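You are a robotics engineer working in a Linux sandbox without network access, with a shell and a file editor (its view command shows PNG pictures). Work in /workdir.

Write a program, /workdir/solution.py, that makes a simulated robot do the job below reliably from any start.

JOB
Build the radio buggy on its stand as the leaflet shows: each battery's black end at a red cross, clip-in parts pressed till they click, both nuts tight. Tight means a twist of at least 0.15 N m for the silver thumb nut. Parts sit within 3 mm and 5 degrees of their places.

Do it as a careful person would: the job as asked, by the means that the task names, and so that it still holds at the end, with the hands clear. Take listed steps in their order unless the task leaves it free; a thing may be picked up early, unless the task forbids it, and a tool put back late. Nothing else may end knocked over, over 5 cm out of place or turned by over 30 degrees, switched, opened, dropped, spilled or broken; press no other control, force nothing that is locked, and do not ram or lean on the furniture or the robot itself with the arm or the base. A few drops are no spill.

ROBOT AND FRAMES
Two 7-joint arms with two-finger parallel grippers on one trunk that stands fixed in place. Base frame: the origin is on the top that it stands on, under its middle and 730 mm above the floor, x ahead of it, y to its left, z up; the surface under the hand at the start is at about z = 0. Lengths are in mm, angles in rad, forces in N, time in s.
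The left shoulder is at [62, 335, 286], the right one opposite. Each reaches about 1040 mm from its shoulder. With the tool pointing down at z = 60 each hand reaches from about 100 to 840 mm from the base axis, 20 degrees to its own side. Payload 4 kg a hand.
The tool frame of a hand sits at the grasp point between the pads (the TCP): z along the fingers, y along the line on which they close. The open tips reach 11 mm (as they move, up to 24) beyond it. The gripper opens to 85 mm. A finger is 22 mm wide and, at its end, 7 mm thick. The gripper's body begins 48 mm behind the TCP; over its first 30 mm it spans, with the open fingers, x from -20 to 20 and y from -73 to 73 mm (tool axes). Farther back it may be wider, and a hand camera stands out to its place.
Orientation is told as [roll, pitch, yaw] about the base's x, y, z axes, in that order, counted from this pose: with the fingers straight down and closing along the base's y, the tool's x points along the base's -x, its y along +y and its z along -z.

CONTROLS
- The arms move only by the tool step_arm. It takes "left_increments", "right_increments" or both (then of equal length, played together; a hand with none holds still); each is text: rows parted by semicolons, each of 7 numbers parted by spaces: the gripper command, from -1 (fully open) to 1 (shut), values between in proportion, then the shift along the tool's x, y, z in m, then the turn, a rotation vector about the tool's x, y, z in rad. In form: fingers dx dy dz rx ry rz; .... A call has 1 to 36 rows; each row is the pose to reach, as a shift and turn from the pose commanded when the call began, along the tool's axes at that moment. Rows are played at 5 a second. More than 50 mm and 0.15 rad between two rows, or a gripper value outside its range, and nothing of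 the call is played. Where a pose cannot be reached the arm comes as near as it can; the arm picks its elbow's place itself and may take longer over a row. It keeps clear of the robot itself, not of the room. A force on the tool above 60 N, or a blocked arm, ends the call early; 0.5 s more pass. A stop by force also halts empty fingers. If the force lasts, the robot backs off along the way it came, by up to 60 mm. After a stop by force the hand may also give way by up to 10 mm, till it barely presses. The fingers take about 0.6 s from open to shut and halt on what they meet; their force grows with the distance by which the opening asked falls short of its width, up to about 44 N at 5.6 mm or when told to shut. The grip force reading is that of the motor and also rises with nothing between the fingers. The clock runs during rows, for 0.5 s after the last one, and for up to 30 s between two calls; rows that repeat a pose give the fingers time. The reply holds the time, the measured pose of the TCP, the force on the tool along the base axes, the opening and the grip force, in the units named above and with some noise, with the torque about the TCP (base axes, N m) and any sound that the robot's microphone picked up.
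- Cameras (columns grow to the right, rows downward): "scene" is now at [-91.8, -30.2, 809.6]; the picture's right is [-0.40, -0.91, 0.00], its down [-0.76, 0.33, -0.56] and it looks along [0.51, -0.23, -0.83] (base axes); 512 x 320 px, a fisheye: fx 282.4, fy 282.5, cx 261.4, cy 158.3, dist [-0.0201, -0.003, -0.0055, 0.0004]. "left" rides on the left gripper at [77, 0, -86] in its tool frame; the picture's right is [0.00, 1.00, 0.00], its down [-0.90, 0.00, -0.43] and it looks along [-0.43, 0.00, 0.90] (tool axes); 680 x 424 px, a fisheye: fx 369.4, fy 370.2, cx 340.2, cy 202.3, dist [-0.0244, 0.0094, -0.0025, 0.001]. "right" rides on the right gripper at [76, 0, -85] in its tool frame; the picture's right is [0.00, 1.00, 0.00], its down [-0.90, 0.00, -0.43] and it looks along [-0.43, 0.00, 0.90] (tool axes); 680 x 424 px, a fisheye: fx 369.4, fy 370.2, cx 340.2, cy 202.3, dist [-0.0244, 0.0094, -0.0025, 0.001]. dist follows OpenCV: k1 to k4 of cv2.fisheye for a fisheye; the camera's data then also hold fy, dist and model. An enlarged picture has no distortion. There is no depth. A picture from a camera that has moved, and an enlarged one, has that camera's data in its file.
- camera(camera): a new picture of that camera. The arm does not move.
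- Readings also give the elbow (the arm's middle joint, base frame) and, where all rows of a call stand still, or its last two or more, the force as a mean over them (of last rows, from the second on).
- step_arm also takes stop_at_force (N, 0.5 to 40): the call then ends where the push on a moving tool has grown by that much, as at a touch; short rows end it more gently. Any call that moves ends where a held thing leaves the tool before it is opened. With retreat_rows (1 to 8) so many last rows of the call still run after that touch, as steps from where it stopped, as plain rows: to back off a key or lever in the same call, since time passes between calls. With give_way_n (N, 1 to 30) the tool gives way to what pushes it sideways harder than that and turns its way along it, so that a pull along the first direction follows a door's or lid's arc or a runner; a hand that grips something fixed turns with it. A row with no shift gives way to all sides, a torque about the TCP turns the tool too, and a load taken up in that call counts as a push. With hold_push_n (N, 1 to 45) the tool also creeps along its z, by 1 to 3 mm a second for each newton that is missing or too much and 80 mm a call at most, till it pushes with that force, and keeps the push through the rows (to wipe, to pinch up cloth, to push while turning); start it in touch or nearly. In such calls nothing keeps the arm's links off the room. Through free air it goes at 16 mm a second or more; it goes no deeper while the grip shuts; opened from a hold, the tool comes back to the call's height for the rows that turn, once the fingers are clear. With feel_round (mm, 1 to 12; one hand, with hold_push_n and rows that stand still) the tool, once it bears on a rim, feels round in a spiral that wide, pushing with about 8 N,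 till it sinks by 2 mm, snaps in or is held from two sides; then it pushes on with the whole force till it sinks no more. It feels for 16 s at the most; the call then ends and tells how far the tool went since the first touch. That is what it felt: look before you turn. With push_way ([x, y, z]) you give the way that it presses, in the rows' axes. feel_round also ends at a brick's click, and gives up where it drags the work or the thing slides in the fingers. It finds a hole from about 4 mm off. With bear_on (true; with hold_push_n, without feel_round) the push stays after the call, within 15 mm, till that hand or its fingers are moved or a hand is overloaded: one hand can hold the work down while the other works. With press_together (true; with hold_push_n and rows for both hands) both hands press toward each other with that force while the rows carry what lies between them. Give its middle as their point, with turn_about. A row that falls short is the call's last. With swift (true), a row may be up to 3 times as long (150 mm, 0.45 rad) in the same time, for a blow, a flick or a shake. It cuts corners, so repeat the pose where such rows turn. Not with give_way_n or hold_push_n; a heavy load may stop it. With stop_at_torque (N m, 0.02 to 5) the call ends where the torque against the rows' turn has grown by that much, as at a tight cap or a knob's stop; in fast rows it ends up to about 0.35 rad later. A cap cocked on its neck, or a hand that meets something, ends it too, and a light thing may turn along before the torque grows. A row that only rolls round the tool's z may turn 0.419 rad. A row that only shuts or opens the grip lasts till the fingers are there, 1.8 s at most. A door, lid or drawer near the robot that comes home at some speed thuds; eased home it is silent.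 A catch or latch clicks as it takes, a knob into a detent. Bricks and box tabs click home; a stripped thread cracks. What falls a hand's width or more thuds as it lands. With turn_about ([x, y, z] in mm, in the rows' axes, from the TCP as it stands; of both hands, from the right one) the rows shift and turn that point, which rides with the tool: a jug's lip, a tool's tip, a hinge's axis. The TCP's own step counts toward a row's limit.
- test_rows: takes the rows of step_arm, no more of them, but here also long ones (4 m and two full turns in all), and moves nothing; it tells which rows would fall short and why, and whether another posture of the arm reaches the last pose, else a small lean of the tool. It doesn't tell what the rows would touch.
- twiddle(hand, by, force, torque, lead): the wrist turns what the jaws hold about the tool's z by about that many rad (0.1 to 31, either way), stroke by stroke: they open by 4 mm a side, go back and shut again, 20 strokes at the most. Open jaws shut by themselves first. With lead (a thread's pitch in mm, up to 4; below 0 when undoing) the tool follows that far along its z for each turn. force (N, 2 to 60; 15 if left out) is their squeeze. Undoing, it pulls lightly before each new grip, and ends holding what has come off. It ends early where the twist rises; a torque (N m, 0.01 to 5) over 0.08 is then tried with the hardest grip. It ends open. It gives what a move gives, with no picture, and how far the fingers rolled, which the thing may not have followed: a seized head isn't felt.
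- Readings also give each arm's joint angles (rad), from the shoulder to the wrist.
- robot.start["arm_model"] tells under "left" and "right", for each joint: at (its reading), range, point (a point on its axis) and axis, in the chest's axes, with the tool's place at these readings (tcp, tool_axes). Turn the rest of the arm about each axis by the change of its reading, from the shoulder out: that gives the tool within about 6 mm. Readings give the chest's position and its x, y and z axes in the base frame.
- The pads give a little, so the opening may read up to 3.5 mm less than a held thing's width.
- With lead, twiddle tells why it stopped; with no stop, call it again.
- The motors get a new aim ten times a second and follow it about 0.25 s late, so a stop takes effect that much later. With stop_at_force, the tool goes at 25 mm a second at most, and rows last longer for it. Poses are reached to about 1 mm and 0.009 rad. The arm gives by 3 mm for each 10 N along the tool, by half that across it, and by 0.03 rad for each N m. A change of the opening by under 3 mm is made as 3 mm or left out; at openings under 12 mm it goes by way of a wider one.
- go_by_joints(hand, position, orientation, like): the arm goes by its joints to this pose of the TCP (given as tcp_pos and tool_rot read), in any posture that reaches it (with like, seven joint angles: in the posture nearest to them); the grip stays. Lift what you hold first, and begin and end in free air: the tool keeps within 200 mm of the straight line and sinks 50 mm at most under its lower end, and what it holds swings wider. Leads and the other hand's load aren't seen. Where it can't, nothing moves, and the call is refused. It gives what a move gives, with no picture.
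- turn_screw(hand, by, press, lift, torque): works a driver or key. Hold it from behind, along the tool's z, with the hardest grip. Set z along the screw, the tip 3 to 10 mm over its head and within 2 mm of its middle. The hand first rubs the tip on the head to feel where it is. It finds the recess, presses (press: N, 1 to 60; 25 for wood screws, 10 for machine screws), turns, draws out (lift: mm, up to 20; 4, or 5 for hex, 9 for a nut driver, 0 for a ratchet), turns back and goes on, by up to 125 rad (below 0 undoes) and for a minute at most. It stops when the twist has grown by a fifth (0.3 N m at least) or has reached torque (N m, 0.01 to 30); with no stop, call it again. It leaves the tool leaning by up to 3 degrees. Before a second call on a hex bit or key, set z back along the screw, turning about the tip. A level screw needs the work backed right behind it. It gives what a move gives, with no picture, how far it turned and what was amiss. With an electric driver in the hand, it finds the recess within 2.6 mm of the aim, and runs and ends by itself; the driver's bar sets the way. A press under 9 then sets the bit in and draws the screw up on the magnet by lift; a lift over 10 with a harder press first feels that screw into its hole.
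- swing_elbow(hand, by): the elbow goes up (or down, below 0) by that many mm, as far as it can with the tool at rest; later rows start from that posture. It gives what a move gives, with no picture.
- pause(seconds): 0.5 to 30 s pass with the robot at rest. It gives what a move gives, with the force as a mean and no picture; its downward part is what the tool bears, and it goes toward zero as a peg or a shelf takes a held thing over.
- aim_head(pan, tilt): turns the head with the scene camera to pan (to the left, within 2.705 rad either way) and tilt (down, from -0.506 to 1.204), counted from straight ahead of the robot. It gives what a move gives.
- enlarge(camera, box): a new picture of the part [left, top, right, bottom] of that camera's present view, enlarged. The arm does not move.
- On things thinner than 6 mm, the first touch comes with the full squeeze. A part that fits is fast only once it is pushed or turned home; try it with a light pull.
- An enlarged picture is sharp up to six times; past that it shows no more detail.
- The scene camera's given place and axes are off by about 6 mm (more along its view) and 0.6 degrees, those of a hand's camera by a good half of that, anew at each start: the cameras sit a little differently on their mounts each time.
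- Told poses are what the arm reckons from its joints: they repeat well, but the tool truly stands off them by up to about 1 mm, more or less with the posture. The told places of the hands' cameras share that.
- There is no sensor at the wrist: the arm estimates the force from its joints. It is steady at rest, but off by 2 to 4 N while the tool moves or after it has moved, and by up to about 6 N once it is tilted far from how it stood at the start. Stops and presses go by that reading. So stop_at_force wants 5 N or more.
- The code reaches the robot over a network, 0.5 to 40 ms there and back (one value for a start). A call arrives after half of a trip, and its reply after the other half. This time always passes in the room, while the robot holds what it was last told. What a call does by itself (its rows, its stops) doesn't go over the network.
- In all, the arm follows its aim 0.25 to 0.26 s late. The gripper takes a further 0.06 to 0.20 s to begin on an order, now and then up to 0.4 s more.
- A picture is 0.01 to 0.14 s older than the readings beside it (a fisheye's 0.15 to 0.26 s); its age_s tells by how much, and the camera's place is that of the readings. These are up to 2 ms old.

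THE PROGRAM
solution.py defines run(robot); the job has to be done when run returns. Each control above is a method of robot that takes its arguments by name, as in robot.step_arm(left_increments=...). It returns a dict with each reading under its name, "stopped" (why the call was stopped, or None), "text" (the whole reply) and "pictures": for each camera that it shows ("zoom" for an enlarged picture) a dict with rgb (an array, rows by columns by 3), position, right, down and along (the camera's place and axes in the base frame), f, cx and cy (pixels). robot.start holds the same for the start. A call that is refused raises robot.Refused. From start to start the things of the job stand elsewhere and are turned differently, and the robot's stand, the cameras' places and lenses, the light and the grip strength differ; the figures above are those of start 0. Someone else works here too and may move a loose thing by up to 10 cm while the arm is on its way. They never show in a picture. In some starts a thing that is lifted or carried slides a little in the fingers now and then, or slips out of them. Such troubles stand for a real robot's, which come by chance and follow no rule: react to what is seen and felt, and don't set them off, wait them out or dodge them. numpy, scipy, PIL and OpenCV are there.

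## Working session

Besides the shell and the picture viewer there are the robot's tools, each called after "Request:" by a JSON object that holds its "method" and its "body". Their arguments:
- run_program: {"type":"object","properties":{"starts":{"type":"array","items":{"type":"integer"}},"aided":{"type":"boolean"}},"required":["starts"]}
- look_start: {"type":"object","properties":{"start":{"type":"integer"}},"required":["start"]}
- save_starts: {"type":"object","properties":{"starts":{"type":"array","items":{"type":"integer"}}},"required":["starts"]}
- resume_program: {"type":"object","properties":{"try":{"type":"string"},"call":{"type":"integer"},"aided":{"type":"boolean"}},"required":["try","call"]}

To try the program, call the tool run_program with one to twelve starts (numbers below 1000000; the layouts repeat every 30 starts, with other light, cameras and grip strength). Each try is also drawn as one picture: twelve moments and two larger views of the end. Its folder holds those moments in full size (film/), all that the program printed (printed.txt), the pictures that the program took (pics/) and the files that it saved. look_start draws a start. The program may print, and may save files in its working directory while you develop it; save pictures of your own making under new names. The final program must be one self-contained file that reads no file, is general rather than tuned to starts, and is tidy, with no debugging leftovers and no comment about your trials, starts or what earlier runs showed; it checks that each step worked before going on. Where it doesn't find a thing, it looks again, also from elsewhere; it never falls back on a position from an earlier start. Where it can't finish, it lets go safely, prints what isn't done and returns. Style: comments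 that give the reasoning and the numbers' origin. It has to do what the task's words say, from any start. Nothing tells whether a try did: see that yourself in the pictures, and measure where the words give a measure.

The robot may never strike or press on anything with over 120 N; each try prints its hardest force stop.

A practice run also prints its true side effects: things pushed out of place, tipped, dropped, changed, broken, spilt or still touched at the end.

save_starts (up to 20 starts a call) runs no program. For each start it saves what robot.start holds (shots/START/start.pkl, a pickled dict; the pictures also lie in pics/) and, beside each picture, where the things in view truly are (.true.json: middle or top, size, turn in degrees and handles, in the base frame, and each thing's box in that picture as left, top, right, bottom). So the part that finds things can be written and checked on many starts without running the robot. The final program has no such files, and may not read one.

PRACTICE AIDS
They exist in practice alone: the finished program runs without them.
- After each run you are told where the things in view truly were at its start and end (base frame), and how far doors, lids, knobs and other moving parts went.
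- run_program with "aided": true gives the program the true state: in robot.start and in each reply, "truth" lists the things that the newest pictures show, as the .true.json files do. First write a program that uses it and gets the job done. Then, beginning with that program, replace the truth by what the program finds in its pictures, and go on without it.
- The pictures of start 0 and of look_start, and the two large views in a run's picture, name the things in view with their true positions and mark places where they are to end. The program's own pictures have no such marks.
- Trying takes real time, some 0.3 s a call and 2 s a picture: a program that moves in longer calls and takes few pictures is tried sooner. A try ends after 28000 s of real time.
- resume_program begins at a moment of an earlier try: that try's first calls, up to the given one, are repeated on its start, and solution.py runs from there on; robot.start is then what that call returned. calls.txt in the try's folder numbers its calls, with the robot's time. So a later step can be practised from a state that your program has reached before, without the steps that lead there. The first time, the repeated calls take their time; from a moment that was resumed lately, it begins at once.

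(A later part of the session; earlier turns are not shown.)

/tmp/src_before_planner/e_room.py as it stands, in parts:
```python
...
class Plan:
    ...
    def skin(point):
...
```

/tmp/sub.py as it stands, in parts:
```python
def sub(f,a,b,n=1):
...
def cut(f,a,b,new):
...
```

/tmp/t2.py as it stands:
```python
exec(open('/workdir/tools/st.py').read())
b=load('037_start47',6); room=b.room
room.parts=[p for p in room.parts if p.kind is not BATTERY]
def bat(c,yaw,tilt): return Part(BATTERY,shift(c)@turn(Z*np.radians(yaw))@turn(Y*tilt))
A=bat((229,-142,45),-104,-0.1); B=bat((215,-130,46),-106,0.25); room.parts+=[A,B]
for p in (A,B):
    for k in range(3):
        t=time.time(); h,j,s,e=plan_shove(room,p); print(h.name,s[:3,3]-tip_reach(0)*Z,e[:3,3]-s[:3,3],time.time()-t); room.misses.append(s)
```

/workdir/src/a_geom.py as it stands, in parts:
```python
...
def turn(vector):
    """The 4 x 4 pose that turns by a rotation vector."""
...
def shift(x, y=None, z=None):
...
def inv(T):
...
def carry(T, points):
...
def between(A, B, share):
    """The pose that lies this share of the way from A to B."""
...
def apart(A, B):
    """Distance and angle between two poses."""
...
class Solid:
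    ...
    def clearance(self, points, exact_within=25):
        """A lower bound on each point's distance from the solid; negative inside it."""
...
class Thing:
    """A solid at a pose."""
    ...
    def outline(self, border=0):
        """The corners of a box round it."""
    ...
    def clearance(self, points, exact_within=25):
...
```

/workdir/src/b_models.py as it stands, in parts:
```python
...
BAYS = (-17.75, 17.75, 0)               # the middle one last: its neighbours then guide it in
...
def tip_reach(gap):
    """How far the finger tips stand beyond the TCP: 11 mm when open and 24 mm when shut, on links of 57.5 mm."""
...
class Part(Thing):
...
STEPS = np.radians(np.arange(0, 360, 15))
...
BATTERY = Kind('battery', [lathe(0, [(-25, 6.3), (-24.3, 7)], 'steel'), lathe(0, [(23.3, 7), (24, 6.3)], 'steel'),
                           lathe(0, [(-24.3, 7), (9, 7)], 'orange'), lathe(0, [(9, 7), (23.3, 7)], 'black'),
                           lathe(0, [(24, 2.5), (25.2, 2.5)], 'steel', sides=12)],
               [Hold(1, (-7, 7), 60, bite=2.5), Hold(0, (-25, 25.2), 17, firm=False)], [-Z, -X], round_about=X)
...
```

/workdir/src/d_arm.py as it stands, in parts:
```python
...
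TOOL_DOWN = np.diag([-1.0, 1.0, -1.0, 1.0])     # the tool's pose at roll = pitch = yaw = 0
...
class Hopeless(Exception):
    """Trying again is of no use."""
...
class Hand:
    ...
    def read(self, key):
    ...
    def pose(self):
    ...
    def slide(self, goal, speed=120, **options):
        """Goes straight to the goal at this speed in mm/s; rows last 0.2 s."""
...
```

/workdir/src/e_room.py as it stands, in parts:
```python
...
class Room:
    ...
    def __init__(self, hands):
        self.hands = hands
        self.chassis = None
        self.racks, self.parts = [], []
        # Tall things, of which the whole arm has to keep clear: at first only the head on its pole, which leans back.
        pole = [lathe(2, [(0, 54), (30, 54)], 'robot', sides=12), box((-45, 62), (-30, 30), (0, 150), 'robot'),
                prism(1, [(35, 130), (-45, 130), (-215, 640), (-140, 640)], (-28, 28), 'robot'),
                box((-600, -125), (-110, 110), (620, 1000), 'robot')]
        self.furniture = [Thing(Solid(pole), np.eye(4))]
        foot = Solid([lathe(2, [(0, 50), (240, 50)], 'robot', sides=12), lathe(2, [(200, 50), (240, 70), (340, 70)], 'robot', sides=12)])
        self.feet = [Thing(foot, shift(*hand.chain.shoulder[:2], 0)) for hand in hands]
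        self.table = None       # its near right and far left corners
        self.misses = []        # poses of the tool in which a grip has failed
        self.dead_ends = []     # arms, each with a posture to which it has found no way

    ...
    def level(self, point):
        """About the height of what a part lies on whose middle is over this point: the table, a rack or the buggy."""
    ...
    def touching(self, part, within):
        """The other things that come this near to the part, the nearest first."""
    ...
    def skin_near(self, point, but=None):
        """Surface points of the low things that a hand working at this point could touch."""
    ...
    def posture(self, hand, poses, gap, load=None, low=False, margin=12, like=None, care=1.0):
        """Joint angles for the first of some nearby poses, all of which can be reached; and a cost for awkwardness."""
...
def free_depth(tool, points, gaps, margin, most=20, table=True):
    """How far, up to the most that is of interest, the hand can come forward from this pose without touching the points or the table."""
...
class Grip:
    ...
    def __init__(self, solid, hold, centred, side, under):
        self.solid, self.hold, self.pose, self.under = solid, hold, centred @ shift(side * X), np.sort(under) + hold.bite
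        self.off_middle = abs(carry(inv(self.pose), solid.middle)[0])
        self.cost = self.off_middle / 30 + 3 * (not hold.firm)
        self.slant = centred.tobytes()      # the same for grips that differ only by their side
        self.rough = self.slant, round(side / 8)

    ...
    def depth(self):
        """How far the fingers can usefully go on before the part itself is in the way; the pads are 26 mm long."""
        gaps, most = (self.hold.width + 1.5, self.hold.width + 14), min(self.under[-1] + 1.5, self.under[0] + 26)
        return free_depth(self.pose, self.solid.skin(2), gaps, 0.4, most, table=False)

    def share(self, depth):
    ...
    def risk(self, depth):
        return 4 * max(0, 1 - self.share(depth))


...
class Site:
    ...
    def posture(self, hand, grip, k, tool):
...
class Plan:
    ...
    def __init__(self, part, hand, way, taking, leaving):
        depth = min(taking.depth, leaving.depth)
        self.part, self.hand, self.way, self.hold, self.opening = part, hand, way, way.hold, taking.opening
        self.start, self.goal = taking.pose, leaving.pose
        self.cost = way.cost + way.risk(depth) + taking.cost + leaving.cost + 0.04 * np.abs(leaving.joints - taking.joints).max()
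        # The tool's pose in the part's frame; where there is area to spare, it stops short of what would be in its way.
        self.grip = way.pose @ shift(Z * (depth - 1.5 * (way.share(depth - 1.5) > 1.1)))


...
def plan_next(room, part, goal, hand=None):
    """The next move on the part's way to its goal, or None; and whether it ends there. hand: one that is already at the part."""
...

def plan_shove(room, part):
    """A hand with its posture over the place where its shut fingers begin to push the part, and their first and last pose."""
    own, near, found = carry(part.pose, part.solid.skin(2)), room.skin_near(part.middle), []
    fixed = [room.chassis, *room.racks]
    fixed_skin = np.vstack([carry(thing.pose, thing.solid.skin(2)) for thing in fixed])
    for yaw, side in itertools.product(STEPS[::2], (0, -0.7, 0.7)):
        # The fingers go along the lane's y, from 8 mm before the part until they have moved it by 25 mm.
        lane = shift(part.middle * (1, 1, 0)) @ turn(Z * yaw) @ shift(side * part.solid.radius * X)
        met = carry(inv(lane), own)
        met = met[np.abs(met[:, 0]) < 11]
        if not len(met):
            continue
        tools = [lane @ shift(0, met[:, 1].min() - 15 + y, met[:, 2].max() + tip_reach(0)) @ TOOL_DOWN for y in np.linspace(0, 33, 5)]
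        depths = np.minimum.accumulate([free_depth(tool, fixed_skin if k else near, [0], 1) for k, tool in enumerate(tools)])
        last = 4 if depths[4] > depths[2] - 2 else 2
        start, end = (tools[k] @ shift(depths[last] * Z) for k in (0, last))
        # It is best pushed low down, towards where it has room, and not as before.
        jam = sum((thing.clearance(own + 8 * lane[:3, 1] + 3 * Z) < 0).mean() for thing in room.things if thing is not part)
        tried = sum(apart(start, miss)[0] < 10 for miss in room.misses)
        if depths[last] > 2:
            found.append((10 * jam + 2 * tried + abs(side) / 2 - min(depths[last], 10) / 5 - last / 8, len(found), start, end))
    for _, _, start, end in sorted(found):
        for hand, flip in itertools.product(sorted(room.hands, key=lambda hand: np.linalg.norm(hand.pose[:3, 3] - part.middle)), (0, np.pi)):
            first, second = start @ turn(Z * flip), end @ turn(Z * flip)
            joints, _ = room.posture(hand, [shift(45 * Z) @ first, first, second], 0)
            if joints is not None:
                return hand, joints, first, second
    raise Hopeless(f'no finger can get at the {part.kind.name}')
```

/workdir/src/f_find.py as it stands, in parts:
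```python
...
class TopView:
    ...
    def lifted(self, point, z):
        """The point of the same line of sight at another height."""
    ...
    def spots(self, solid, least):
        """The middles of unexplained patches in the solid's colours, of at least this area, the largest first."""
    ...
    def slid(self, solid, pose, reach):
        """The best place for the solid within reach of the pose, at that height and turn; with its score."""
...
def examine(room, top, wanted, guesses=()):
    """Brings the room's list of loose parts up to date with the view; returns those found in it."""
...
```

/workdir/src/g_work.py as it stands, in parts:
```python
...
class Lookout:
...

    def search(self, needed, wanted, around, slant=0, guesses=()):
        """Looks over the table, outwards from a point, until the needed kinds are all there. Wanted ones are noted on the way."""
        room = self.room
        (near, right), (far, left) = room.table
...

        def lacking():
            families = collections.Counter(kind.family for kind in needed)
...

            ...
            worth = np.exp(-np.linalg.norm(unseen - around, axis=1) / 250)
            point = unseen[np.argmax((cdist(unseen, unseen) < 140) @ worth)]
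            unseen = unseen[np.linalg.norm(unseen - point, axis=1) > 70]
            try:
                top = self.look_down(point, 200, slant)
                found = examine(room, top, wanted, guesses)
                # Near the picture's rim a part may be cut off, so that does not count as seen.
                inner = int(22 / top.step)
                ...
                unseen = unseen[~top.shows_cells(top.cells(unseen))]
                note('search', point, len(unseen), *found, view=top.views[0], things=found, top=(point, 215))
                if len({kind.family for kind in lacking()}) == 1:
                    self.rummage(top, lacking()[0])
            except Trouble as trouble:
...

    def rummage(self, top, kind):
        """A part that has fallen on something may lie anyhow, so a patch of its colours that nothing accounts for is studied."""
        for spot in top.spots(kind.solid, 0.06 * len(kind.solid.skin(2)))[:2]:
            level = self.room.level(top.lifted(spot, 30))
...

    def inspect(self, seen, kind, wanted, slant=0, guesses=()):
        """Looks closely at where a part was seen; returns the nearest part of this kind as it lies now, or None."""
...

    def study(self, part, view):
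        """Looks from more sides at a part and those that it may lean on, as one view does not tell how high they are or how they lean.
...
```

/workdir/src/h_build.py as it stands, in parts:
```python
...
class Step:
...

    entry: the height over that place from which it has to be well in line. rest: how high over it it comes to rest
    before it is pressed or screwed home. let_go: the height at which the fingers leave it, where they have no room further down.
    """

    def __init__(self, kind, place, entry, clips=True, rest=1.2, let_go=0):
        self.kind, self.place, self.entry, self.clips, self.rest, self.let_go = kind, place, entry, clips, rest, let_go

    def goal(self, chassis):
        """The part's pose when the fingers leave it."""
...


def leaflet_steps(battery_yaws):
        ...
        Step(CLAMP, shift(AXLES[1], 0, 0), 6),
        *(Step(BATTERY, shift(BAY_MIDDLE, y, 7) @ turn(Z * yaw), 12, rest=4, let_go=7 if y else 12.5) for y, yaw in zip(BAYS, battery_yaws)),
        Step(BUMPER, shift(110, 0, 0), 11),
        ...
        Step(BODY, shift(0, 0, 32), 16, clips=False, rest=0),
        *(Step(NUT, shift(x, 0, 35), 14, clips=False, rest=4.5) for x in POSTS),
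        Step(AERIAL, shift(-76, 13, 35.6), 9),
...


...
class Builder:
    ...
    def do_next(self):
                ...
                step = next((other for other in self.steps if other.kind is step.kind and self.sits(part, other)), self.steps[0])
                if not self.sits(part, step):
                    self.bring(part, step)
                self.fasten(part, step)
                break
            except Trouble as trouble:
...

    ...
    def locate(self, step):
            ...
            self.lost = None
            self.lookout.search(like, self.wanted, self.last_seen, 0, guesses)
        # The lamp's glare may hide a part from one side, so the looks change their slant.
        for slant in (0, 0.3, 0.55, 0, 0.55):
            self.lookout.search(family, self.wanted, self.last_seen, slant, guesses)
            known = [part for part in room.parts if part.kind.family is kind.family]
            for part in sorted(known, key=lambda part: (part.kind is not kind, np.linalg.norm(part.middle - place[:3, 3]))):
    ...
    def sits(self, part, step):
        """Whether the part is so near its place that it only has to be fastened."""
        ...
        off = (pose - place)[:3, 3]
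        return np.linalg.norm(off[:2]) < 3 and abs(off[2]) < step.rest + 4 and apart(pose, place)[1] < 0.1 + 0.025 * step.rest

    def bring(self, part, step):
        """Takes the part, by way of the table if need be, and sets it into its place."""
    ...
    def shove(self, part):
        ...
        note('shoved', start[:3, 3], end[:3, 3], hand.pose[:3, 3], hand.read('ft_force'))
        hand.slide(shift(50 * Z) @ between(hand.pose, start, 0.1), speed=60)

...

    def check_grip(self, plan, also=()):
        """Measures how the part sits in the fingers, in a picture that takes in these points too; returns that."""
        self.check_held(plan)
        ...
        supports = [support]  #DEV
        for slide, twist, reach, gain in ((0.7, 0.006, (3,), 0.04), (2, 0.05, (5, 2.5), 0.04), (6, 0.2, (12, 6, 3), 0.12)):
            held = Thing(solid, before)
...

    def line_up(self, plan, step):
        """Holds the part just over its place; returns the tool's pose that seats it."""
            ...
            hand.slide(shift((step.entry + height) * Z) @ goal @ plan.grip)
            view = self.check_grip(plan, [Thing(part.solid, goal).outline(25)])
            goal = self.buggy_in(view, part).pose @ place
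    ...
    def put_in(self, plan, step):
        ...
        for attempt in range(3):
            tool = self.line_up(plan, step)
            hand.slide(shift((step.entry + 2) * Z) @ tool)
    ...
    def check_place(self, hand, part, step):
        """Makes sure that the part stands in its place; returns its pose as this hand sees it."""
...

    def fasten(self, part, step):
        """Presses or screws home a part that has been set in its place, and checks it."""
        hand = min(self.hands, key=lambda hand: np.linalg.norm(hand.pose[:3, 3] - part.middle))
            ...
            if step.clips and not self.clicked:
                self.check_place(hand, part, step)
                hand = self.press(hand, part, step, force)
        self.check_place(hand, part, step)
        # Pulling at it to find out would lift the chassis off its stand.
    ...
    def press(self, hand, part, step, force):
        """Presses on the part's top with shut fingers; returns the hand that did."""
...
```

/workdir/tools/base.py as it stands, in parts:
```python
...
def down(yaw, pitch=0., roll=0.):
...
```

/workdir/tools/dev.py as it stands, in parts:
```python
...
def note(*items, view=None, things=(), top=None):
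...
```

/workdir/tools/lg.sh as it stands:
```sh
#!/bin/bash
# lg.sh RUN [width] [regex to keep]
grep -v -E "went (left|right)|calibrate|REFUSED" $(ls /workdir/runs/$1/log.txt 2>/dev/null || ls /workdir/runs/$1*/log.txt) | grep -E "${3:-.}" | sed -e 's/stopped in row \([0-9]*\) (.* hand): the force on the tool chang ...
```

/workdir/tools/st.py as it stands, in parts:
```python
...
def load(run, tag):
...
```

View /workdir/view/a.png

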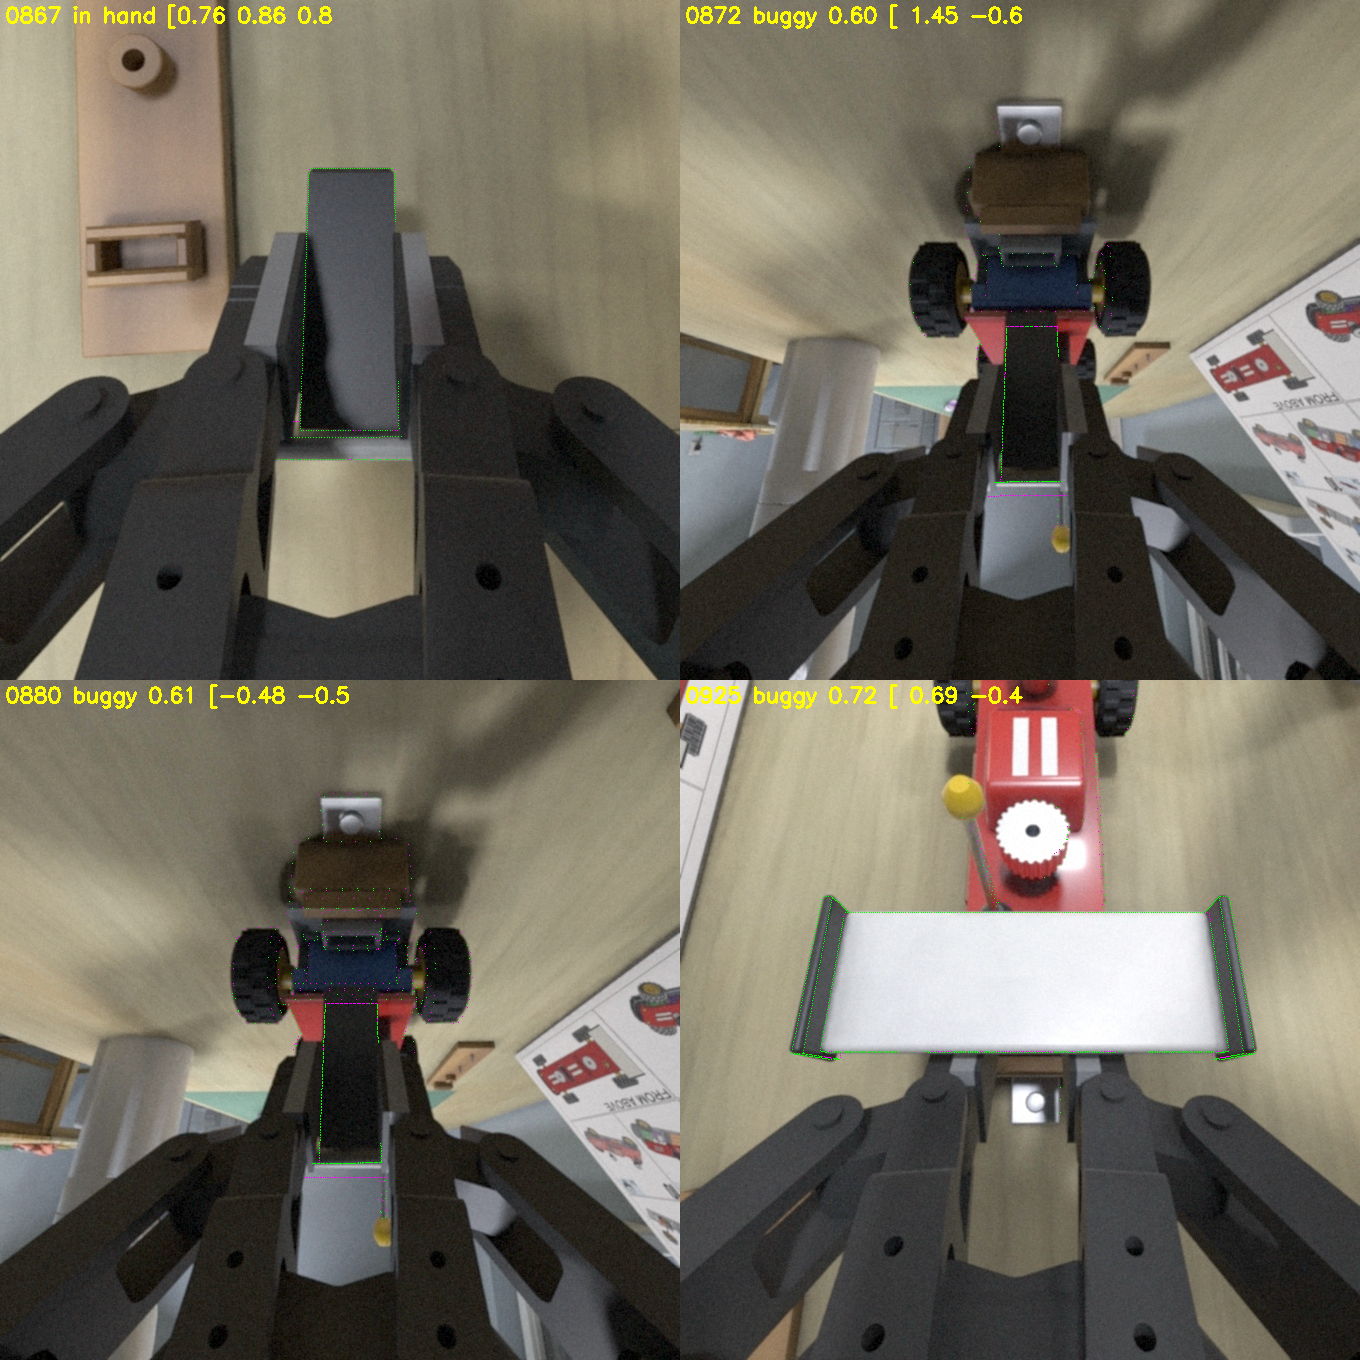

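```bash
cd /workdir && tools/lg.sh 040_start5 150 | awk '$1>=393 && $1<=475' | grep -E "shoved|settle|placed|pressed|snap"; python3 tools/shown.py 040_start5 393 407 427 447 457 467
```

```text
393 settle battery(315,-152,45)0.96 [-16.37 -2.78 0.32]
397 shoved [315.63 -191.64 71.06] [315.63 -158.64 71.06] [314.8 -175.6 70.9] [-1.9 -1.1 -1.4]
407 settle battery(310,-141,44)0.94 [-8.31 -81.86 10.58]
411 shoved [291.01 -174.25 71.01] [307.51 -145.67 71.01] [296.8 -165.6 70.6] [-2.5 -3.8 -0.6]
417 settle level battery(311,-141,46)0.87
421 shoved [330.61 -175.07 71.11] [314.11 -146.49 71.11] [327.1 -171.1 70.9] [0.1 -3.9 -3.4]
427 settle level battery(310,-141,45)0.89
431 shoved [286.74 -136.67 71.01] [303.24 -165.25 71.01] [300.4 -164.7 71.2] [-6.4 2.1 1.3]
437 settle level battery(310,-141,44)0.89
441 shoved [310.87 -181.35 69.07] [310.87 -148.35 69.07] [310.2 -176.5 69.3] [-0.2 -2.1 -1.6]
447 settle level battery(310,-141,44)0.93
451 shoved [333.66 -136.68 71.11] [317.16 -165.26 71.11] [325.9 -153.3 72.5] [1.6 -1.2 0.5]
457 settle level battery(309,-142,43)0.96
461 shoved [285.3 -160.99 71.01] [318.3 -160.99 71.01] [303.2 -161.1 71.8] [-4.4 -0.8 0.]
467 settle level battery(312,-141,41)0.92
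468 placed 0.67 [-0.22 -0.04 -0.31] 0.72 4.00
472 <step_arm> heard: snap
472 pressed 27 [0.07 -0.07 -1.33] [-5.4 -4.1 26.2]
474 placed 0.96 [0.09 -0.16 0.01] 0.98 0
```

View /workdir/view/a.png

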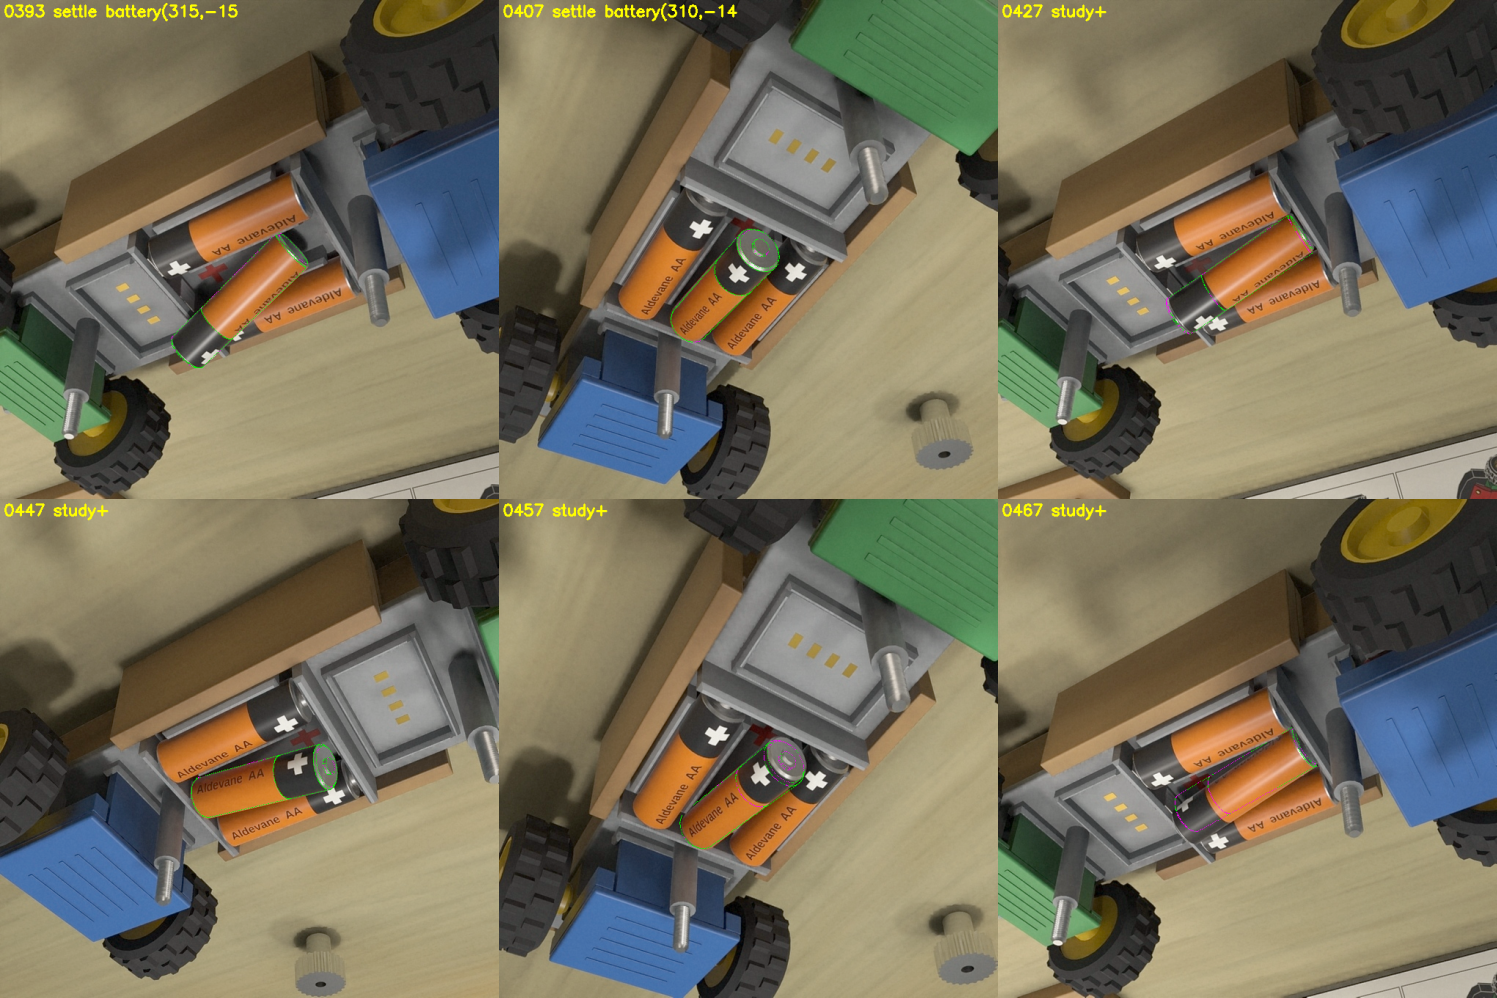

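```bash
cd /workdir && cat > /tmp/ed.py <<'E'
exec(open('/tmp/sub.py').read())
f='src/e_room.py'
sub(f,"np.sort(under) + hold.bite","np.sort(under)")
sub(f,"min(self.under[-1] + 1.5, self.under[0] + 26)","min(self.under[-1] + 1.5 + self.hold.bite, self.under[0] + 26)")
sub(f,"return 4 * max(0, 1 - self.share(depth))","return 4 * max(0, 1 - self.share(depth - self.hold.bite))")
sub(f,"(way.share(depth - 1.5) > 1.1)","(way.share(depth - 1.5 - way.hold.bite) > 1.1)")
cut(f,"def plan_shove",None,'''def plan_shove(room, part):
    """A hand with its posture over the place where its shut fingers begin to push the part, and their first and last pose."""
    own, near = carry(part.pose, part.solid.skin(2)), room.skin_near(part.middle)
    fixed = np.vstack([carry(thing.pose, thing.solid.skin(2)) for thing in (room.chassis, *room.racks)])
    # How much room the wrist would have over the part if that lay a little further each way.
    ways = np.c_[-np.sin(STEPS[::2]), np.cos(STEPS[::2]), np.zeros(12)]
    wrist = part.middle + 30 * ways + 150 * Z
    headroom = np.min([thing.clearance(wrist, 120) for thing in (*room.furniture, *room.feet)], axis=0).clip(0, 110)
    for lean in (0, 0.35, 0.7):
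        leaning, found = turn(lean * np.cross(Z, ways[headroom.argmax()])), []
        for (yaw, way, spare), side in itertools.product(zip(STEPS[::2], ways, headroom), (0, -0.7, 0.7)):
            # The fingers go along the lane's y, from 8 mm before the part until they have moved it by 25 mm.
            lane = shift(part.middle * (1, 1, 0)) @ turn(Z * yaw) @ shift(side * part.solid.radius * X)
            met = carry(inv(lane), own)
            met = met[np.abs(met[:, 0]) < 11]
            if not len(met):
                continue
            tips = carry(lane, [(0, met[:, 1].min() - 15 + y, met[:, 2].max()) for y in np.linspace(0, 33, 5)])
            tools = [shift(tip) @ leaning @ turn(Z * yaw) @ TOOL_DOWN @ shift(-tip_reach(0) * Z) for tip in tips]
            depths = np.minimum.accumulate([free_depth(tool, fixed if k else near, [0], 1) for k, tool in enumerate(tools)])
            last = 4 if depths[4] > depths[2] - 2 else 2
            start, end = (tools[k] @ shift(depths[last] * Z) for k in (0, last))
            # It is best pushed low down, towards where there is room, and not as before.
            jam = sum((thing.clearance(own + 8 * way + 3 * Z) < 0).mean() for thing in room.things if thing is not part)
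            tried = sum(apart(start, miss)[0] < 10 for miss in room.misses)
            if depths[last] > 2 and spare > headroom.max() - 25:
                found.append((10 * jam + 2 * tried + abs(side) / 2 - min(depths[last], 10) / 5 - last / 8 - spare / 20, len(found), start, end))
        hands = sorted(room.hands, key=lambda hand: np.linalg.norm(hand.pose[:3, 3] - part.middle))
        for (_, _, start, end), hand, flip in itertools.product(sorted(found), hands, (0, np.pi)):
            first, second = start @ turn(Z * flip), end @ turn(Z * flip)
            joints, _ = room.posture(hand, [first @ shift(-45 * Z), first, second], 0)
            if joints is not None:
                return hand, joints, first, second
    raise Hopeless(f'no finger can get at the {part.kind.name}')
''')
f='src/h_build.py'
sub(f,"hand.slide(shift(50 * Z) @ between(hand.pose, start, 0.1), speed=60)","hand.slide(between(hand.pose, start, 0.1) @ shift(-50 * Z), speed=60)")
sub(f,'''    before it is pressed or screwed home. let_go: the height at which the fingers leave it, where they have no room further down.
    """

    def __init__(self, kind, place, entry, clips=True, rest=1.2, let_go=0):
        self.kind, self.place, self.entry, self.clips, self.rest, self.let_go = kind, place, entry, clips, rest, let_go
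''','''    before it is pressed or screwed home; tilt: how askew it may be until then.
    let_go: the height at which the fingers leave it, where they have no room further down.
    """

    def __init__(self, kind, place, entry, clips=True, rest=1.2, tilt=0.13, let_go=0):
        self.kind, self.place, self.entry, self.clips = kind, place, entry, clips
        self.rest, self.tilt, self.let_go = rest, tilt, let_go
''')
sub(f,"12, rest=4, let_go=7 if y else 12.5) for y, yaw in zip(BAYS, battery_yaws)),","12, rest=4, tilt=0.35, let_go=7 if y else 12.5)\n          for y, yaw in zip(BAYS, battery_yaws)),")
sub(f,"clips=False, rest=4.5)","clips=False, rest=4.5, tilt=0.2)")
sub(f,"< 0.1 + 0.025 * step.rest","< step.tilt")
sub(f,'''                if not self.sits(part, step):
                    self.bring(part, step)
                self.fasten(part, step)
''','''                sitting = self.sits(part, step)
                if not sitting:
                    self.bring(part, step)
                self.fasten(part, step, sitting)
''')
sub(f,'''    def fasten(self, part, step):
        """Presses or screws home a part that has been set in its place, and checks it."""''','''    def fasten(self, part, step, seen):
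        """Presses or screws home a part that has been set in its place, and checks it. seen: it has just been seen to sit there."""''')
sub(f,'''                self.check_place(hand, part, step)
                hand = self.press(hand, part, step, force)
''','''                if not seen:
                    self.check_place(hand, part, step)
                hand, seen = self.press(hand, part, step, force), False
''')
sub(f,'''    def check_grip(self, plan, also=()):
        """Measures how the part sits in the fingers, in a picture that takes in these points too; returns that."""''','''    def check_grip(self, plan, also=(), suspect=False):
        """Measures how the part sits in the fingers, in a picture that takes in these points too; returns that.

        suspect: there is reason to think that it has slid.
        """''')
sub(f,"(6, 0.2, (12, 6, 3), 0.12)):","(6, 0.2, (12, 6, 3), 0.04 if suspect else 0.12)):")
sub(f,"def line_up(self, plan, step):","def line_up(self, plan, step, again):")
sub(f,"[Thing(part.solid, goal).outline(25)])","[Thing(part.solid, goal).outline(25)], suspect=again)")
sub(f,"tool = self.line_up(plan, step)","tool = self.line_up(plan, step, again=attempt > 0)")
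sub(f,"self.lookout.search(like, self.wanted, self.last_seen, 0, guesses)","self.lookout.search(like, self.wanted, self.last_seen, 0, guesses, thorough=True)")
sub(f,'''        for slant in (0, 0.3, 0.55, 0, 0.55):
            self.lookout.search(family, self.wanted, self.last_seen, slant, guesses)
''','''        for k, slant in enumerate((0, 0.3, 0.55, 0, 0.55)):
            self.lookout.search(family, self.wanted, self.last_seen, slant, guesses, thorough=k > 1 or self.tried)
''')
f='src/g_work.py'
sub(f,"slant=0, guesses=()):\n        \"\"\"Looks over","slant=0, guesses=(), thorough=False):\n        \"\"\"Looks over")
sub(f,"point = unseen[np.argmax((cdist(unseen, unseen) < 140) @ worth)]","point = unseen[np.argmax((cdist(unseen, unseen) < 140) @ worth * worth)]")
sub(f,'''                found = examine(room, top, wanted, guesses)
                # Near''','''                before, found = room.parts, examine(room, top, wanted, guesses)
                # Near''')
sub(f,'''                note('search', point, len(unseen), *found, view=top.views[0], things=found, top=(point, 215))
                if len({kind.family for kind in lacking()}) == 1:
''','''                # What was seen before and is missed now gets a look from right above, before other places.
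                for part in before:
                    if min(np.linalg.norm(other - part.middle) for other in (point, *(other.middle for other in room.parts))) > 40:
                        unseen = np.vstack([unseen, *[part.middle * (1, 1, 0)] * 30])
                note('search', point, len(unseen), *found, view=top.views[0], things=found, top=(point, 215))
                if thorough and len({kind.family for kind in lacking()}) == 1:
''')
cut(f,"        for spot in top.spots(kind.solid, 0.06","    def inspect",'''        parts = []
        for spot in top.spots(kind.solid, 0.06 * len(kind.solid.skin(2))):
            middle = top.lifted(spot, self.room.level(top.lifted(spot, 30)) + 10)
            parts.append(Part(kind, shift(middle - carry(kind.rests[0], kind.solid.middle)) @ kind.rests[0]))
        for part in [part for part in parts if self.room.touching(part, 15)][:2]:
            self.study(part, top.views[0])
            if part in self.room.parts:
                break

''')
E
python3 /tmp/ed.py; cat > /tmp/t3.py <<'E'
exec(open('/workdir/tools/st.py').read())
b=load('040_start3',6); room=b.room
part=min((p for p in room.parts if p.kind is BATTERY),key=lambda p:np.linalg.norm(p.middle-(619,310,7)))
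t=time.time(); h,j,s,e=plan_shove(room,part); print(h.name,carry(s,Z*tip_reach(0)),s[:3,2],e[:3,3]-s[:3,3],time.time()-t)
t=time.time(); plan,direct=plan_next(room,part,b.steps[0].goal(room.chassis)); print(plan and (plan.cost,plan.hold.axis,direct,(plan.start@plan.grip)[:3,2], carry(plan.start@plan.grip,Z*tip_reach(14))),time.time()-t)
E
OMP_NUM_THREADS=1 python3 /tmp/t3.py & OMP_NUM_THREADS=1 python3 /tmp/t2.py; wait
```

```text
right [ 249.4  -106.72   44.91] [-16.5  -28.58   0.  ] 3.51798677444458
left [ 209.11 -176.51   44.9 ] [16.5  28.58  0.  ] 0.6260390281677246
left [ 228.98 -181.99   44.9 ] [ 0. 33.  0.] 0.6538026332855225
left [ 195.16 -164.41   46.93] [16.5  28.58  0.  ] 0.6355957984924316
left [ 183.75 -148.12   46.94] [28.58 16.5   0.  ] 0.6544113159179688
left [ 214.97 -169.65   55.32] [ 0. 33.  0.] 0.6500492095947266
left [646.43 295.39   9.12] [ 0.   -0.64 -0.76] [-16.5   28.58   0.  ] 4.037933826446533
None 54.67748713493347
```

```bash
cd /workdir && tools/mk.sh tools/main_dev.py
```

```text
(no output)
```

Request:
{"method": "run_program", "body": {"starts": [33,9,12,14]}}

```text
start 33: the program ran to its end; ended at 1739 s after 601 calls; force stops 0; side effects: none; picture: runs/041_start33/film.png
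truly, at the start (base frame, mm): geared rear axle middle [175.0, 179.0, 24.0], turned -58.0 degrees; plain front axle middle [287.0, 374.0, 24.0], turned -89.0 degrees; buggy body middle [251.0, -243.0, 16.0], turned 26.0 degrees; toy motor middle [287.0, 290.0, 8.0], turned -71.0 degrees; gearbox cover middle [130.0, 425.0, 14.0], turned 117.0 degrees; axle clamp middle [345.0, 448.0, 11.0], turned -95.0 degrees; orange battery middle [526.0, 398.0, 7.0], turned 42.0 degrees; orange battery middle [619.0, 310.0, 7.0], turned 34.0 degrees; orange battery middle [415.0, 272.0, 17.0], turned 175.0 degrees; radio receiver middle [513.0, -261.0, 9.0], turned 8.0 degrees; buggy bumper middle [136.0, -26.0, 7.0], turned -149.0 degrees; silver thumb nut middle [385.0, -81.0, 14.0], turned 60.0 degrees; silver thumb nut middle [488.0, -121.0, 14.0], turned -131.0 degrees; buggy aerial middle [450.0, -245.0, 58.0], turned -90.0 degrees; buggy wing middle [443.0, -353.0, 16.0], turned -112.0 degrees; buggy leaflet middle [624.0, 58.0, 133.0], turned -90.0 degrees
truly, at the end (base frame, mm): geared rear axle middle [310.0, 132.0, 45.0], turned -91.0 degrees; plain front axle middle [311.0, -32.0, 45.0], turned 90.0 degrees; buggy body middle [310.0, 41.0, 68.0], turned -90.0 degrees; toy motor middle [308.0, 116.0, 45.0], turned -92.0 degrees; gearbox cover middle [310.0, 126.0, 47.0], turned 90.0 degrees; axle clamp middle [310.0, -32.0, 44.0], turned 90.0 degrees; orange battery middle [310.0, 58.0, 39.0], turned -90.0 degrees; orange battery middle [328.0, 58.0, 39.0], turned -89.0 degrees; orange battery middle [292.0, 58.0, 39.0], turned -90.0 degrees; radio receiver middle [310.0, 12.0, 41.0], turned -90.0 degrees; buggy bumper middle [310.0, -65.0, 39.0], turned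 -90.0 degrees; silver thumb nut middle [310.0, 94.0, 81.0], turned -81.0 degrees; silver thumb nut middle [310.0, -10.0, 81.0], turned 66.0 degrees; buggy aerial middle [323.0, 126.0, 114.0], turned -180.0 degrees; buggy wing middle [310.0, 160.0, 65.0], turned 90.0 degrees
front axle: the thumb nut was in the way
built

start 9: the program ran to its end; ended at 1941 s after 618 calls; force stops 0; side effects: none; picture: runs/041_start9/film.png
truly, at the start (base frame, mm): geared rear axle middle [249.0, 281.0, 24.0], turned -106.0 degrees; plain front axle middle [264.0, 391.0, 24.0], turned -114.0 degrees; buggy body middle [138.0, -139.0, 16.0], turned 105.0 degrees; toy motor middle [385.0, 440.0, 8.0], turned 116.0 degrees; gearbox cover middle [367.0, 532.0, 14.0], turned -165.0 degrees; axle clamp middle [444.0, 123.0, 11.0], turned -14.0 degrees; orange battery middle [496.0, 401.0, 7.0], turned 120.0 degrees; orange battery middle [429.0, 273.0, 17.0], turned -5.0 degrees; orange battery middle [378.0, 200.0, 7.0], turned 128.0 degrees; radio receiver middle [390.0, -158.0, 9.0], turned 148.0 degrees; buggy bumper middle [413.0, -25.0, 7.0], turned 118.0 degrees; silver thumb nut middle [530.0, -171.0, 14.0], turned -162.0 degrees; silver thumb nut middle [280.0, -185.0, 14.0], turned -106.0 degrees; buggy aerial middle [450.0, -245.0, 58.0], turned -90.0 degrees; buggy wing middle [486.0, -353.0, 16.0], turned -60.0 degrees; buggy chassis middle [310.0, 50.0, 54.0], turned -90.0 degrees
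truly, at the end (base frame, mm): geared rear axle middle [310.0, 133.0, 45.0], turned -90.0 degrees; plain front axle middle [310.0, -32.0, 45.0], turned 89.0 degrees; buggy body middle [310.0, 42.0, 68.0], turned -91.0 degrees; toy motor middle [308.0, 116.0, 45.0], turned -92.0 degrees; gearbox cover middle [310.0, 126.0, 47.0], turned 90.0 degrees; axle clamp middle [310.0, -32.0, 44.0], turned -90.0 degrees; orange battery middle [310.0, 58.0, 39.0], turned -91.0 degrees; orange battery middle [327.0, 58.0, 39.0], turned -91.0 degrees; orange battery middle [292.0, 58.0, 39.0], turned -91.0 degrees; radio receiver middle [310.0, 12.0, 41.0], turned -91.0 degrees; buggy bumper middle [310.0, -64.0, 39.0], turned -91.0 degrees; silver thumb nut middle [310.0, -10.0, 81.0], turned -150.0 degrees; silver thumb nut middle [310.0, 94.0, 81.0], turned 101.0 degrees; buggy aerial middle [324.0, 127.0, 114.0], turned -75.0 degrees; buggy wing middle [310.0, 161.0, 65.0], turned 90.0 degrees
front axle: the bumper was in the way
built

start 12: the program ran to its end; ended at 1959 s after 647 calls; force stops 0; side effects: none; picture: runs/041_start12/film.png
truly, at the start (base frame, mm): geared rear axle middle [174.0, -38.0, 24.0], turned -96.0 degrees; plain front axle middle [265.0, 144.0, 24.0], turned -91.0 degrees; buggy body middle [432.0, -606.0, 16.0], turned -152.0 degrees; toy motor middle [383.0, 294.0, 8.0], turned -75.0 degrees; gearbox cover middle [192.0, 230.0, 14.0], turned -82.0 degrees; axle clamp middle [354.0, 52.0, 11.0], turned 141.0 degrees; orange battery middle [458.0, 215.0, 7.0], turned 168.0 degrees; orange battery middle [533.0, 121.0, 7.0], turned -26.0 degrees; orange battery middle [434.0, 33.0, 17.0], turned -119.0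 degrees; radio receiver middle [410.0, -266.0, 9.0], turned 86.0 degrees; buggy bumper middle [433.0, -123.0, 7.0], turned 156.0 degrees; silver thumb nut middle [350.0, -360.0, 14.0], turned 19.0 degrees; silver thumb nut middle [224.0, -366.0, 14.0], turned 126.0 degrees; buggy aerial middle [450.0, -445.0, 58.0], turned -90.0 degrees; buggy wing middle [366.0, -444.0, 12.0], turned 165.0 degrees; buggy leaflet middle [602.0, -141.0, 133.0], turned -92.0 degrees
truly, at the end (base frame, mm): geared rear axle middle [309.0, -68.0, 45.0], turned -90.0 degrees; plain front axle middle [311.0, -232.0, 45.0], turned -90.0 degrees; buggy body middle [310.0, -159.0, 68.0], turned -89.0 degrees; toy motor middle [308.0, -83.0, 45.0], turned -89.0 degrees; gearbox cover middle [310.0, -73.0, 47.0], turned 90.0 degrees; axle clamp middle [310.0, -231.0, 44.0], turned -90.0 degrees; orange battery middle [310.0, -141.0, 39.0], turned -89.0 degrees; orange battery middle [328.0, -141.0, 39.0], turned -90.0 degrees; orange battery middle [292.0, -142.0, 39.0], turned -90.0 degrees; radio receiver middle [310.0, -187.0, 41.0], turned 90.0 degrees; buggy bumper middle [310.0, -264.0, 39.0], turned -90.0 degrees; silver thumb nut middle [310.0, -105.0, 81.0], turned -110.0 degrees; silver thumb nut middle [310.0, -209.0, 81.0], turned 23.0 degrees; buggy aerial middle [322.0, -74.0, 114.0], turned 31.0 degrees; buggy wing middle [310.0, -39.0, 65.0], turned 90.0 degrees
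front axle: the fingers missed it
front axle: the receiver was in the way
receiver: stopped (left hand): the held thing left the tool; the commanded pose is now the measured one
built

start 14: the program ran to its end; ended at 1771 s after 571 calls; force stops 0; side effects: none; picture: runs/041_start14/film.png
truly, at the start (base frame, mm): geared rear axle middle [283.0, 55.0, 24.0], turned -91.0 degrees; plain front axle middle [173.0, 173.0, 24.0], turned -72.0 degrees; buggy body middle [265.0, -343.0, 16.0], turned 5.0 degrees; toy motor middle [188.0, 355.0, 8.0], turned 171.0 degrees; gearbox cover middle [326.0, 192.0, 14.0], turned -4.0 degrees; axle clamp middle [304.0, 282.0, 11.0], turned -151.0 degrees; orange battery middle [377.0, 118.0, 7.0], turned 139.0 degrees; orange battery middle [595.0, 69.0, 7.0], turned -101.0 degrees; orange battery middle [392.0, 12.0, 7.0], turned -52.0 degrees; radio receiver middle [278.0, -536.0, 9.0], turned 130.0 degrees; buggy bumper middle [361.0, -616.0, 7.0], turned 152.0 degrees; silver thumb nut middle [400.0, -156.0, 14.0], turned -110.0 degrees; silver thumb nut middle [386.0, -234.0, 14.0], turned 40.0 degrees; buggy aerial middle [450.0, -445.0, 58.0], turned -90.0 degrees; buggy wing middle [334.0, -437.0, 12.0], turned 149.0 degrees; buggy leaflet middle [597.0, -199.0, 133.0], turned -89.0 degrees
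truly, at the end (base frame, mm): geared rear axle middle [312.0, -68.0, 45.0], turned -90.0 degrees; plain front axle middle [310.0, -232.0, 45.0], turned -90.0 degrees; buggy body middle [311.0, -158.0, 68.0], turned -90.0 degrees; toy motor middle [309.0, -83.0, 45.0], turned -90.0 degrees; gearbox cover middle [311.0, -74.0, 47.0], turned -90.0 degrees; axle clamp middle [310.0, -232.0, 44.0], turned 90.0 degrees; orange battery middle [328.0, -142.0, 39.0], turned -89.0 degrees; orange battery middle [310.0, -142.0, 39.0], turned -90.0 degrees; orange battery middle [293.0, -142.0, 39.0], turned -92.0 degrees; radio receiver middle [310.0, -188.0, 41.0], turned 90.0 degrees; buggy bumper middle [310.0, -265.0, 39.0], turned -90.0 degrees; silver thumb nut middle [311.0, -106.0, 81.0], turned 112.0 degrees; silver thumb nut middle [310.0, -210.0, 81.0], turned -89.0 degrees; buggy aerial middle [324.0, -73.0, 114.0], turned 59.0 degrees; buggy wing middle [311.0, -39.0, 65.0], turned 90.0 degrees
front axle: the thumb nut was in the way
built
```

```bash
cd /workdir; tools/sm.py 041 | cut -c1-170
```

```text
== 041_start12
 s0 93 in hand [0.7 0.86 0.86 0.79] [-1.34 0. -2.55] [0.17 -0.03 -0.16]
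 s0 96 felt round [-0.29 -0.78 -0.23] [8. -7. 2.2]
 s3 184 TROUBLE front axle the fingers missed it
 s3 193 settle front(265,143,23)0.81 [22.29 -0.25 0.11]
 s3 199 settle level receiver(466,-234,8)0.99
 s3 218 TROUBLE front axle the receiver was in the way
 s3 227 settle front(265,143,23)0.81 [44.51 -0.37 0.01]
 s5 289 settle battery(433,33,17)0.95 [-2.88 -3.98 0.47]
 s9 428 <go_by_joints> stopped (left hand): the held thing left the tool; the commanded pose is now the measured one
 s9 428 TROUBLE receiver stopped (left hand): the held thing left the tool; the commanded pose is now the measured one
 s9 438 settle level receiver(182,-113,8)1.00
 s10 479 in hand [0.42 0.77 0.94 0.94] [0.5 -0.18 4.89] [-0.27 -1.06 -0.22]
 s13 594 settle level aerial(449,-443,56)0.91
 s14 631 in hand [0.12 0.91 0.93 0.93] [0.18 0.1 2.92] [0.12 -0.09 -0.09]
 s14 633 down True [-0.45 0.17 12.2] [-1.1 1.9 1.7]
  CHECKPOINT 15 call 643 cpu 452 mem 478 | built
== 041_start14
 s3 182 TROUBLE front axle the thumb nut was in the way
 s11 445 buggy 0.75 [-2.23 0.98 -0.1] -0.08
 s12 492 buggy 0.76 [-2.05 0.68 -0.37] -0.31
 s12 507 buggy 0.82 [-2.02 1.21 -0.43] 0.40
 s13 518 settle level aerial(449,-443,58)0.86
 s14 554 in hand [0.15 0.88 0.93 0.93] [-1.92 -0.02 3.98] [0.03 -2.2 -0.23]
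 s14 558 down True [0.05 0.7 11.35] [-0.5 0.5 1.8]
 s14 563 felt round [-0.7 -1.68 -0.48] [0. 2.6 0.3]
  CHECKPOINT 15 call 568 cpu 435 mem 621 | built
== 041_start33
 s0 103 felt round [1.28 1.02 0.13] [0.7 1.2 2.2]
 s2 159 in hand [0.55 0.57 0.9 0.9] [2.3 0.06 1.2] [0.08 5.19 0.2]
 s2 168 buggy 0.77 [0.36 -2.05 0.95] -0.75
 s3 191 TROUBLE front axle the thumb nut was in the way
 s5 244 settle level battery(414,273,16)0.90
 s13 520 settle level aerial(449,-244,57)0.88
 s13 530 in hand [0.62 0.71 0.86 0.85] [2.39 0.81 -2.7] [1.04 -1.88 0.36]
 s13 538 down True [0.7 0.16 9.37] [2.4 3.1 -1.1]
 s13 542 down True [-0.21 -0.3 9.65] [3.1 2.4 -1.4]
 s13 543 felt round [-0.41 0.3 -6.55] [1.5 3.7 -0.9]
 s14 558 settle wing(442,-352,15)0.86 [19.72 -7.48 -0.04]
 s14 558 plan wing right 4.03 False 0.14 0.02 1
  CHECKPOINT 15 call 598 cpu 458 mem 566 | built
== 041_start9
 s0 77 plan motor left 5.25 False 0.00 0.00 2
 s0 119 felt round [0.64 -0.13 -0.1] [-0.6 -1. 4.7]
 s3 207 TROUBLE front axle the bumper was in the way
 s6 289 settle level battery(429,273,16)0.85
 s12 523 placed 0.76 [-0.15 0.61 -0.31] 0.90 2.41
 s13 547 settle level aerial(451,-245,57)0.97
 s14 576 settle wing(485,-352,15)0.81 [7.87 4.34 0.08]
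 s14 576 plan wing right 4.06 False 0.14 0.02 1
 s14 608 buggy 0.51 [-1.05 -0.64 0.5] -0.06
  CHECKPOINT 15 call 616 cpu 369 mem 522 | built
```

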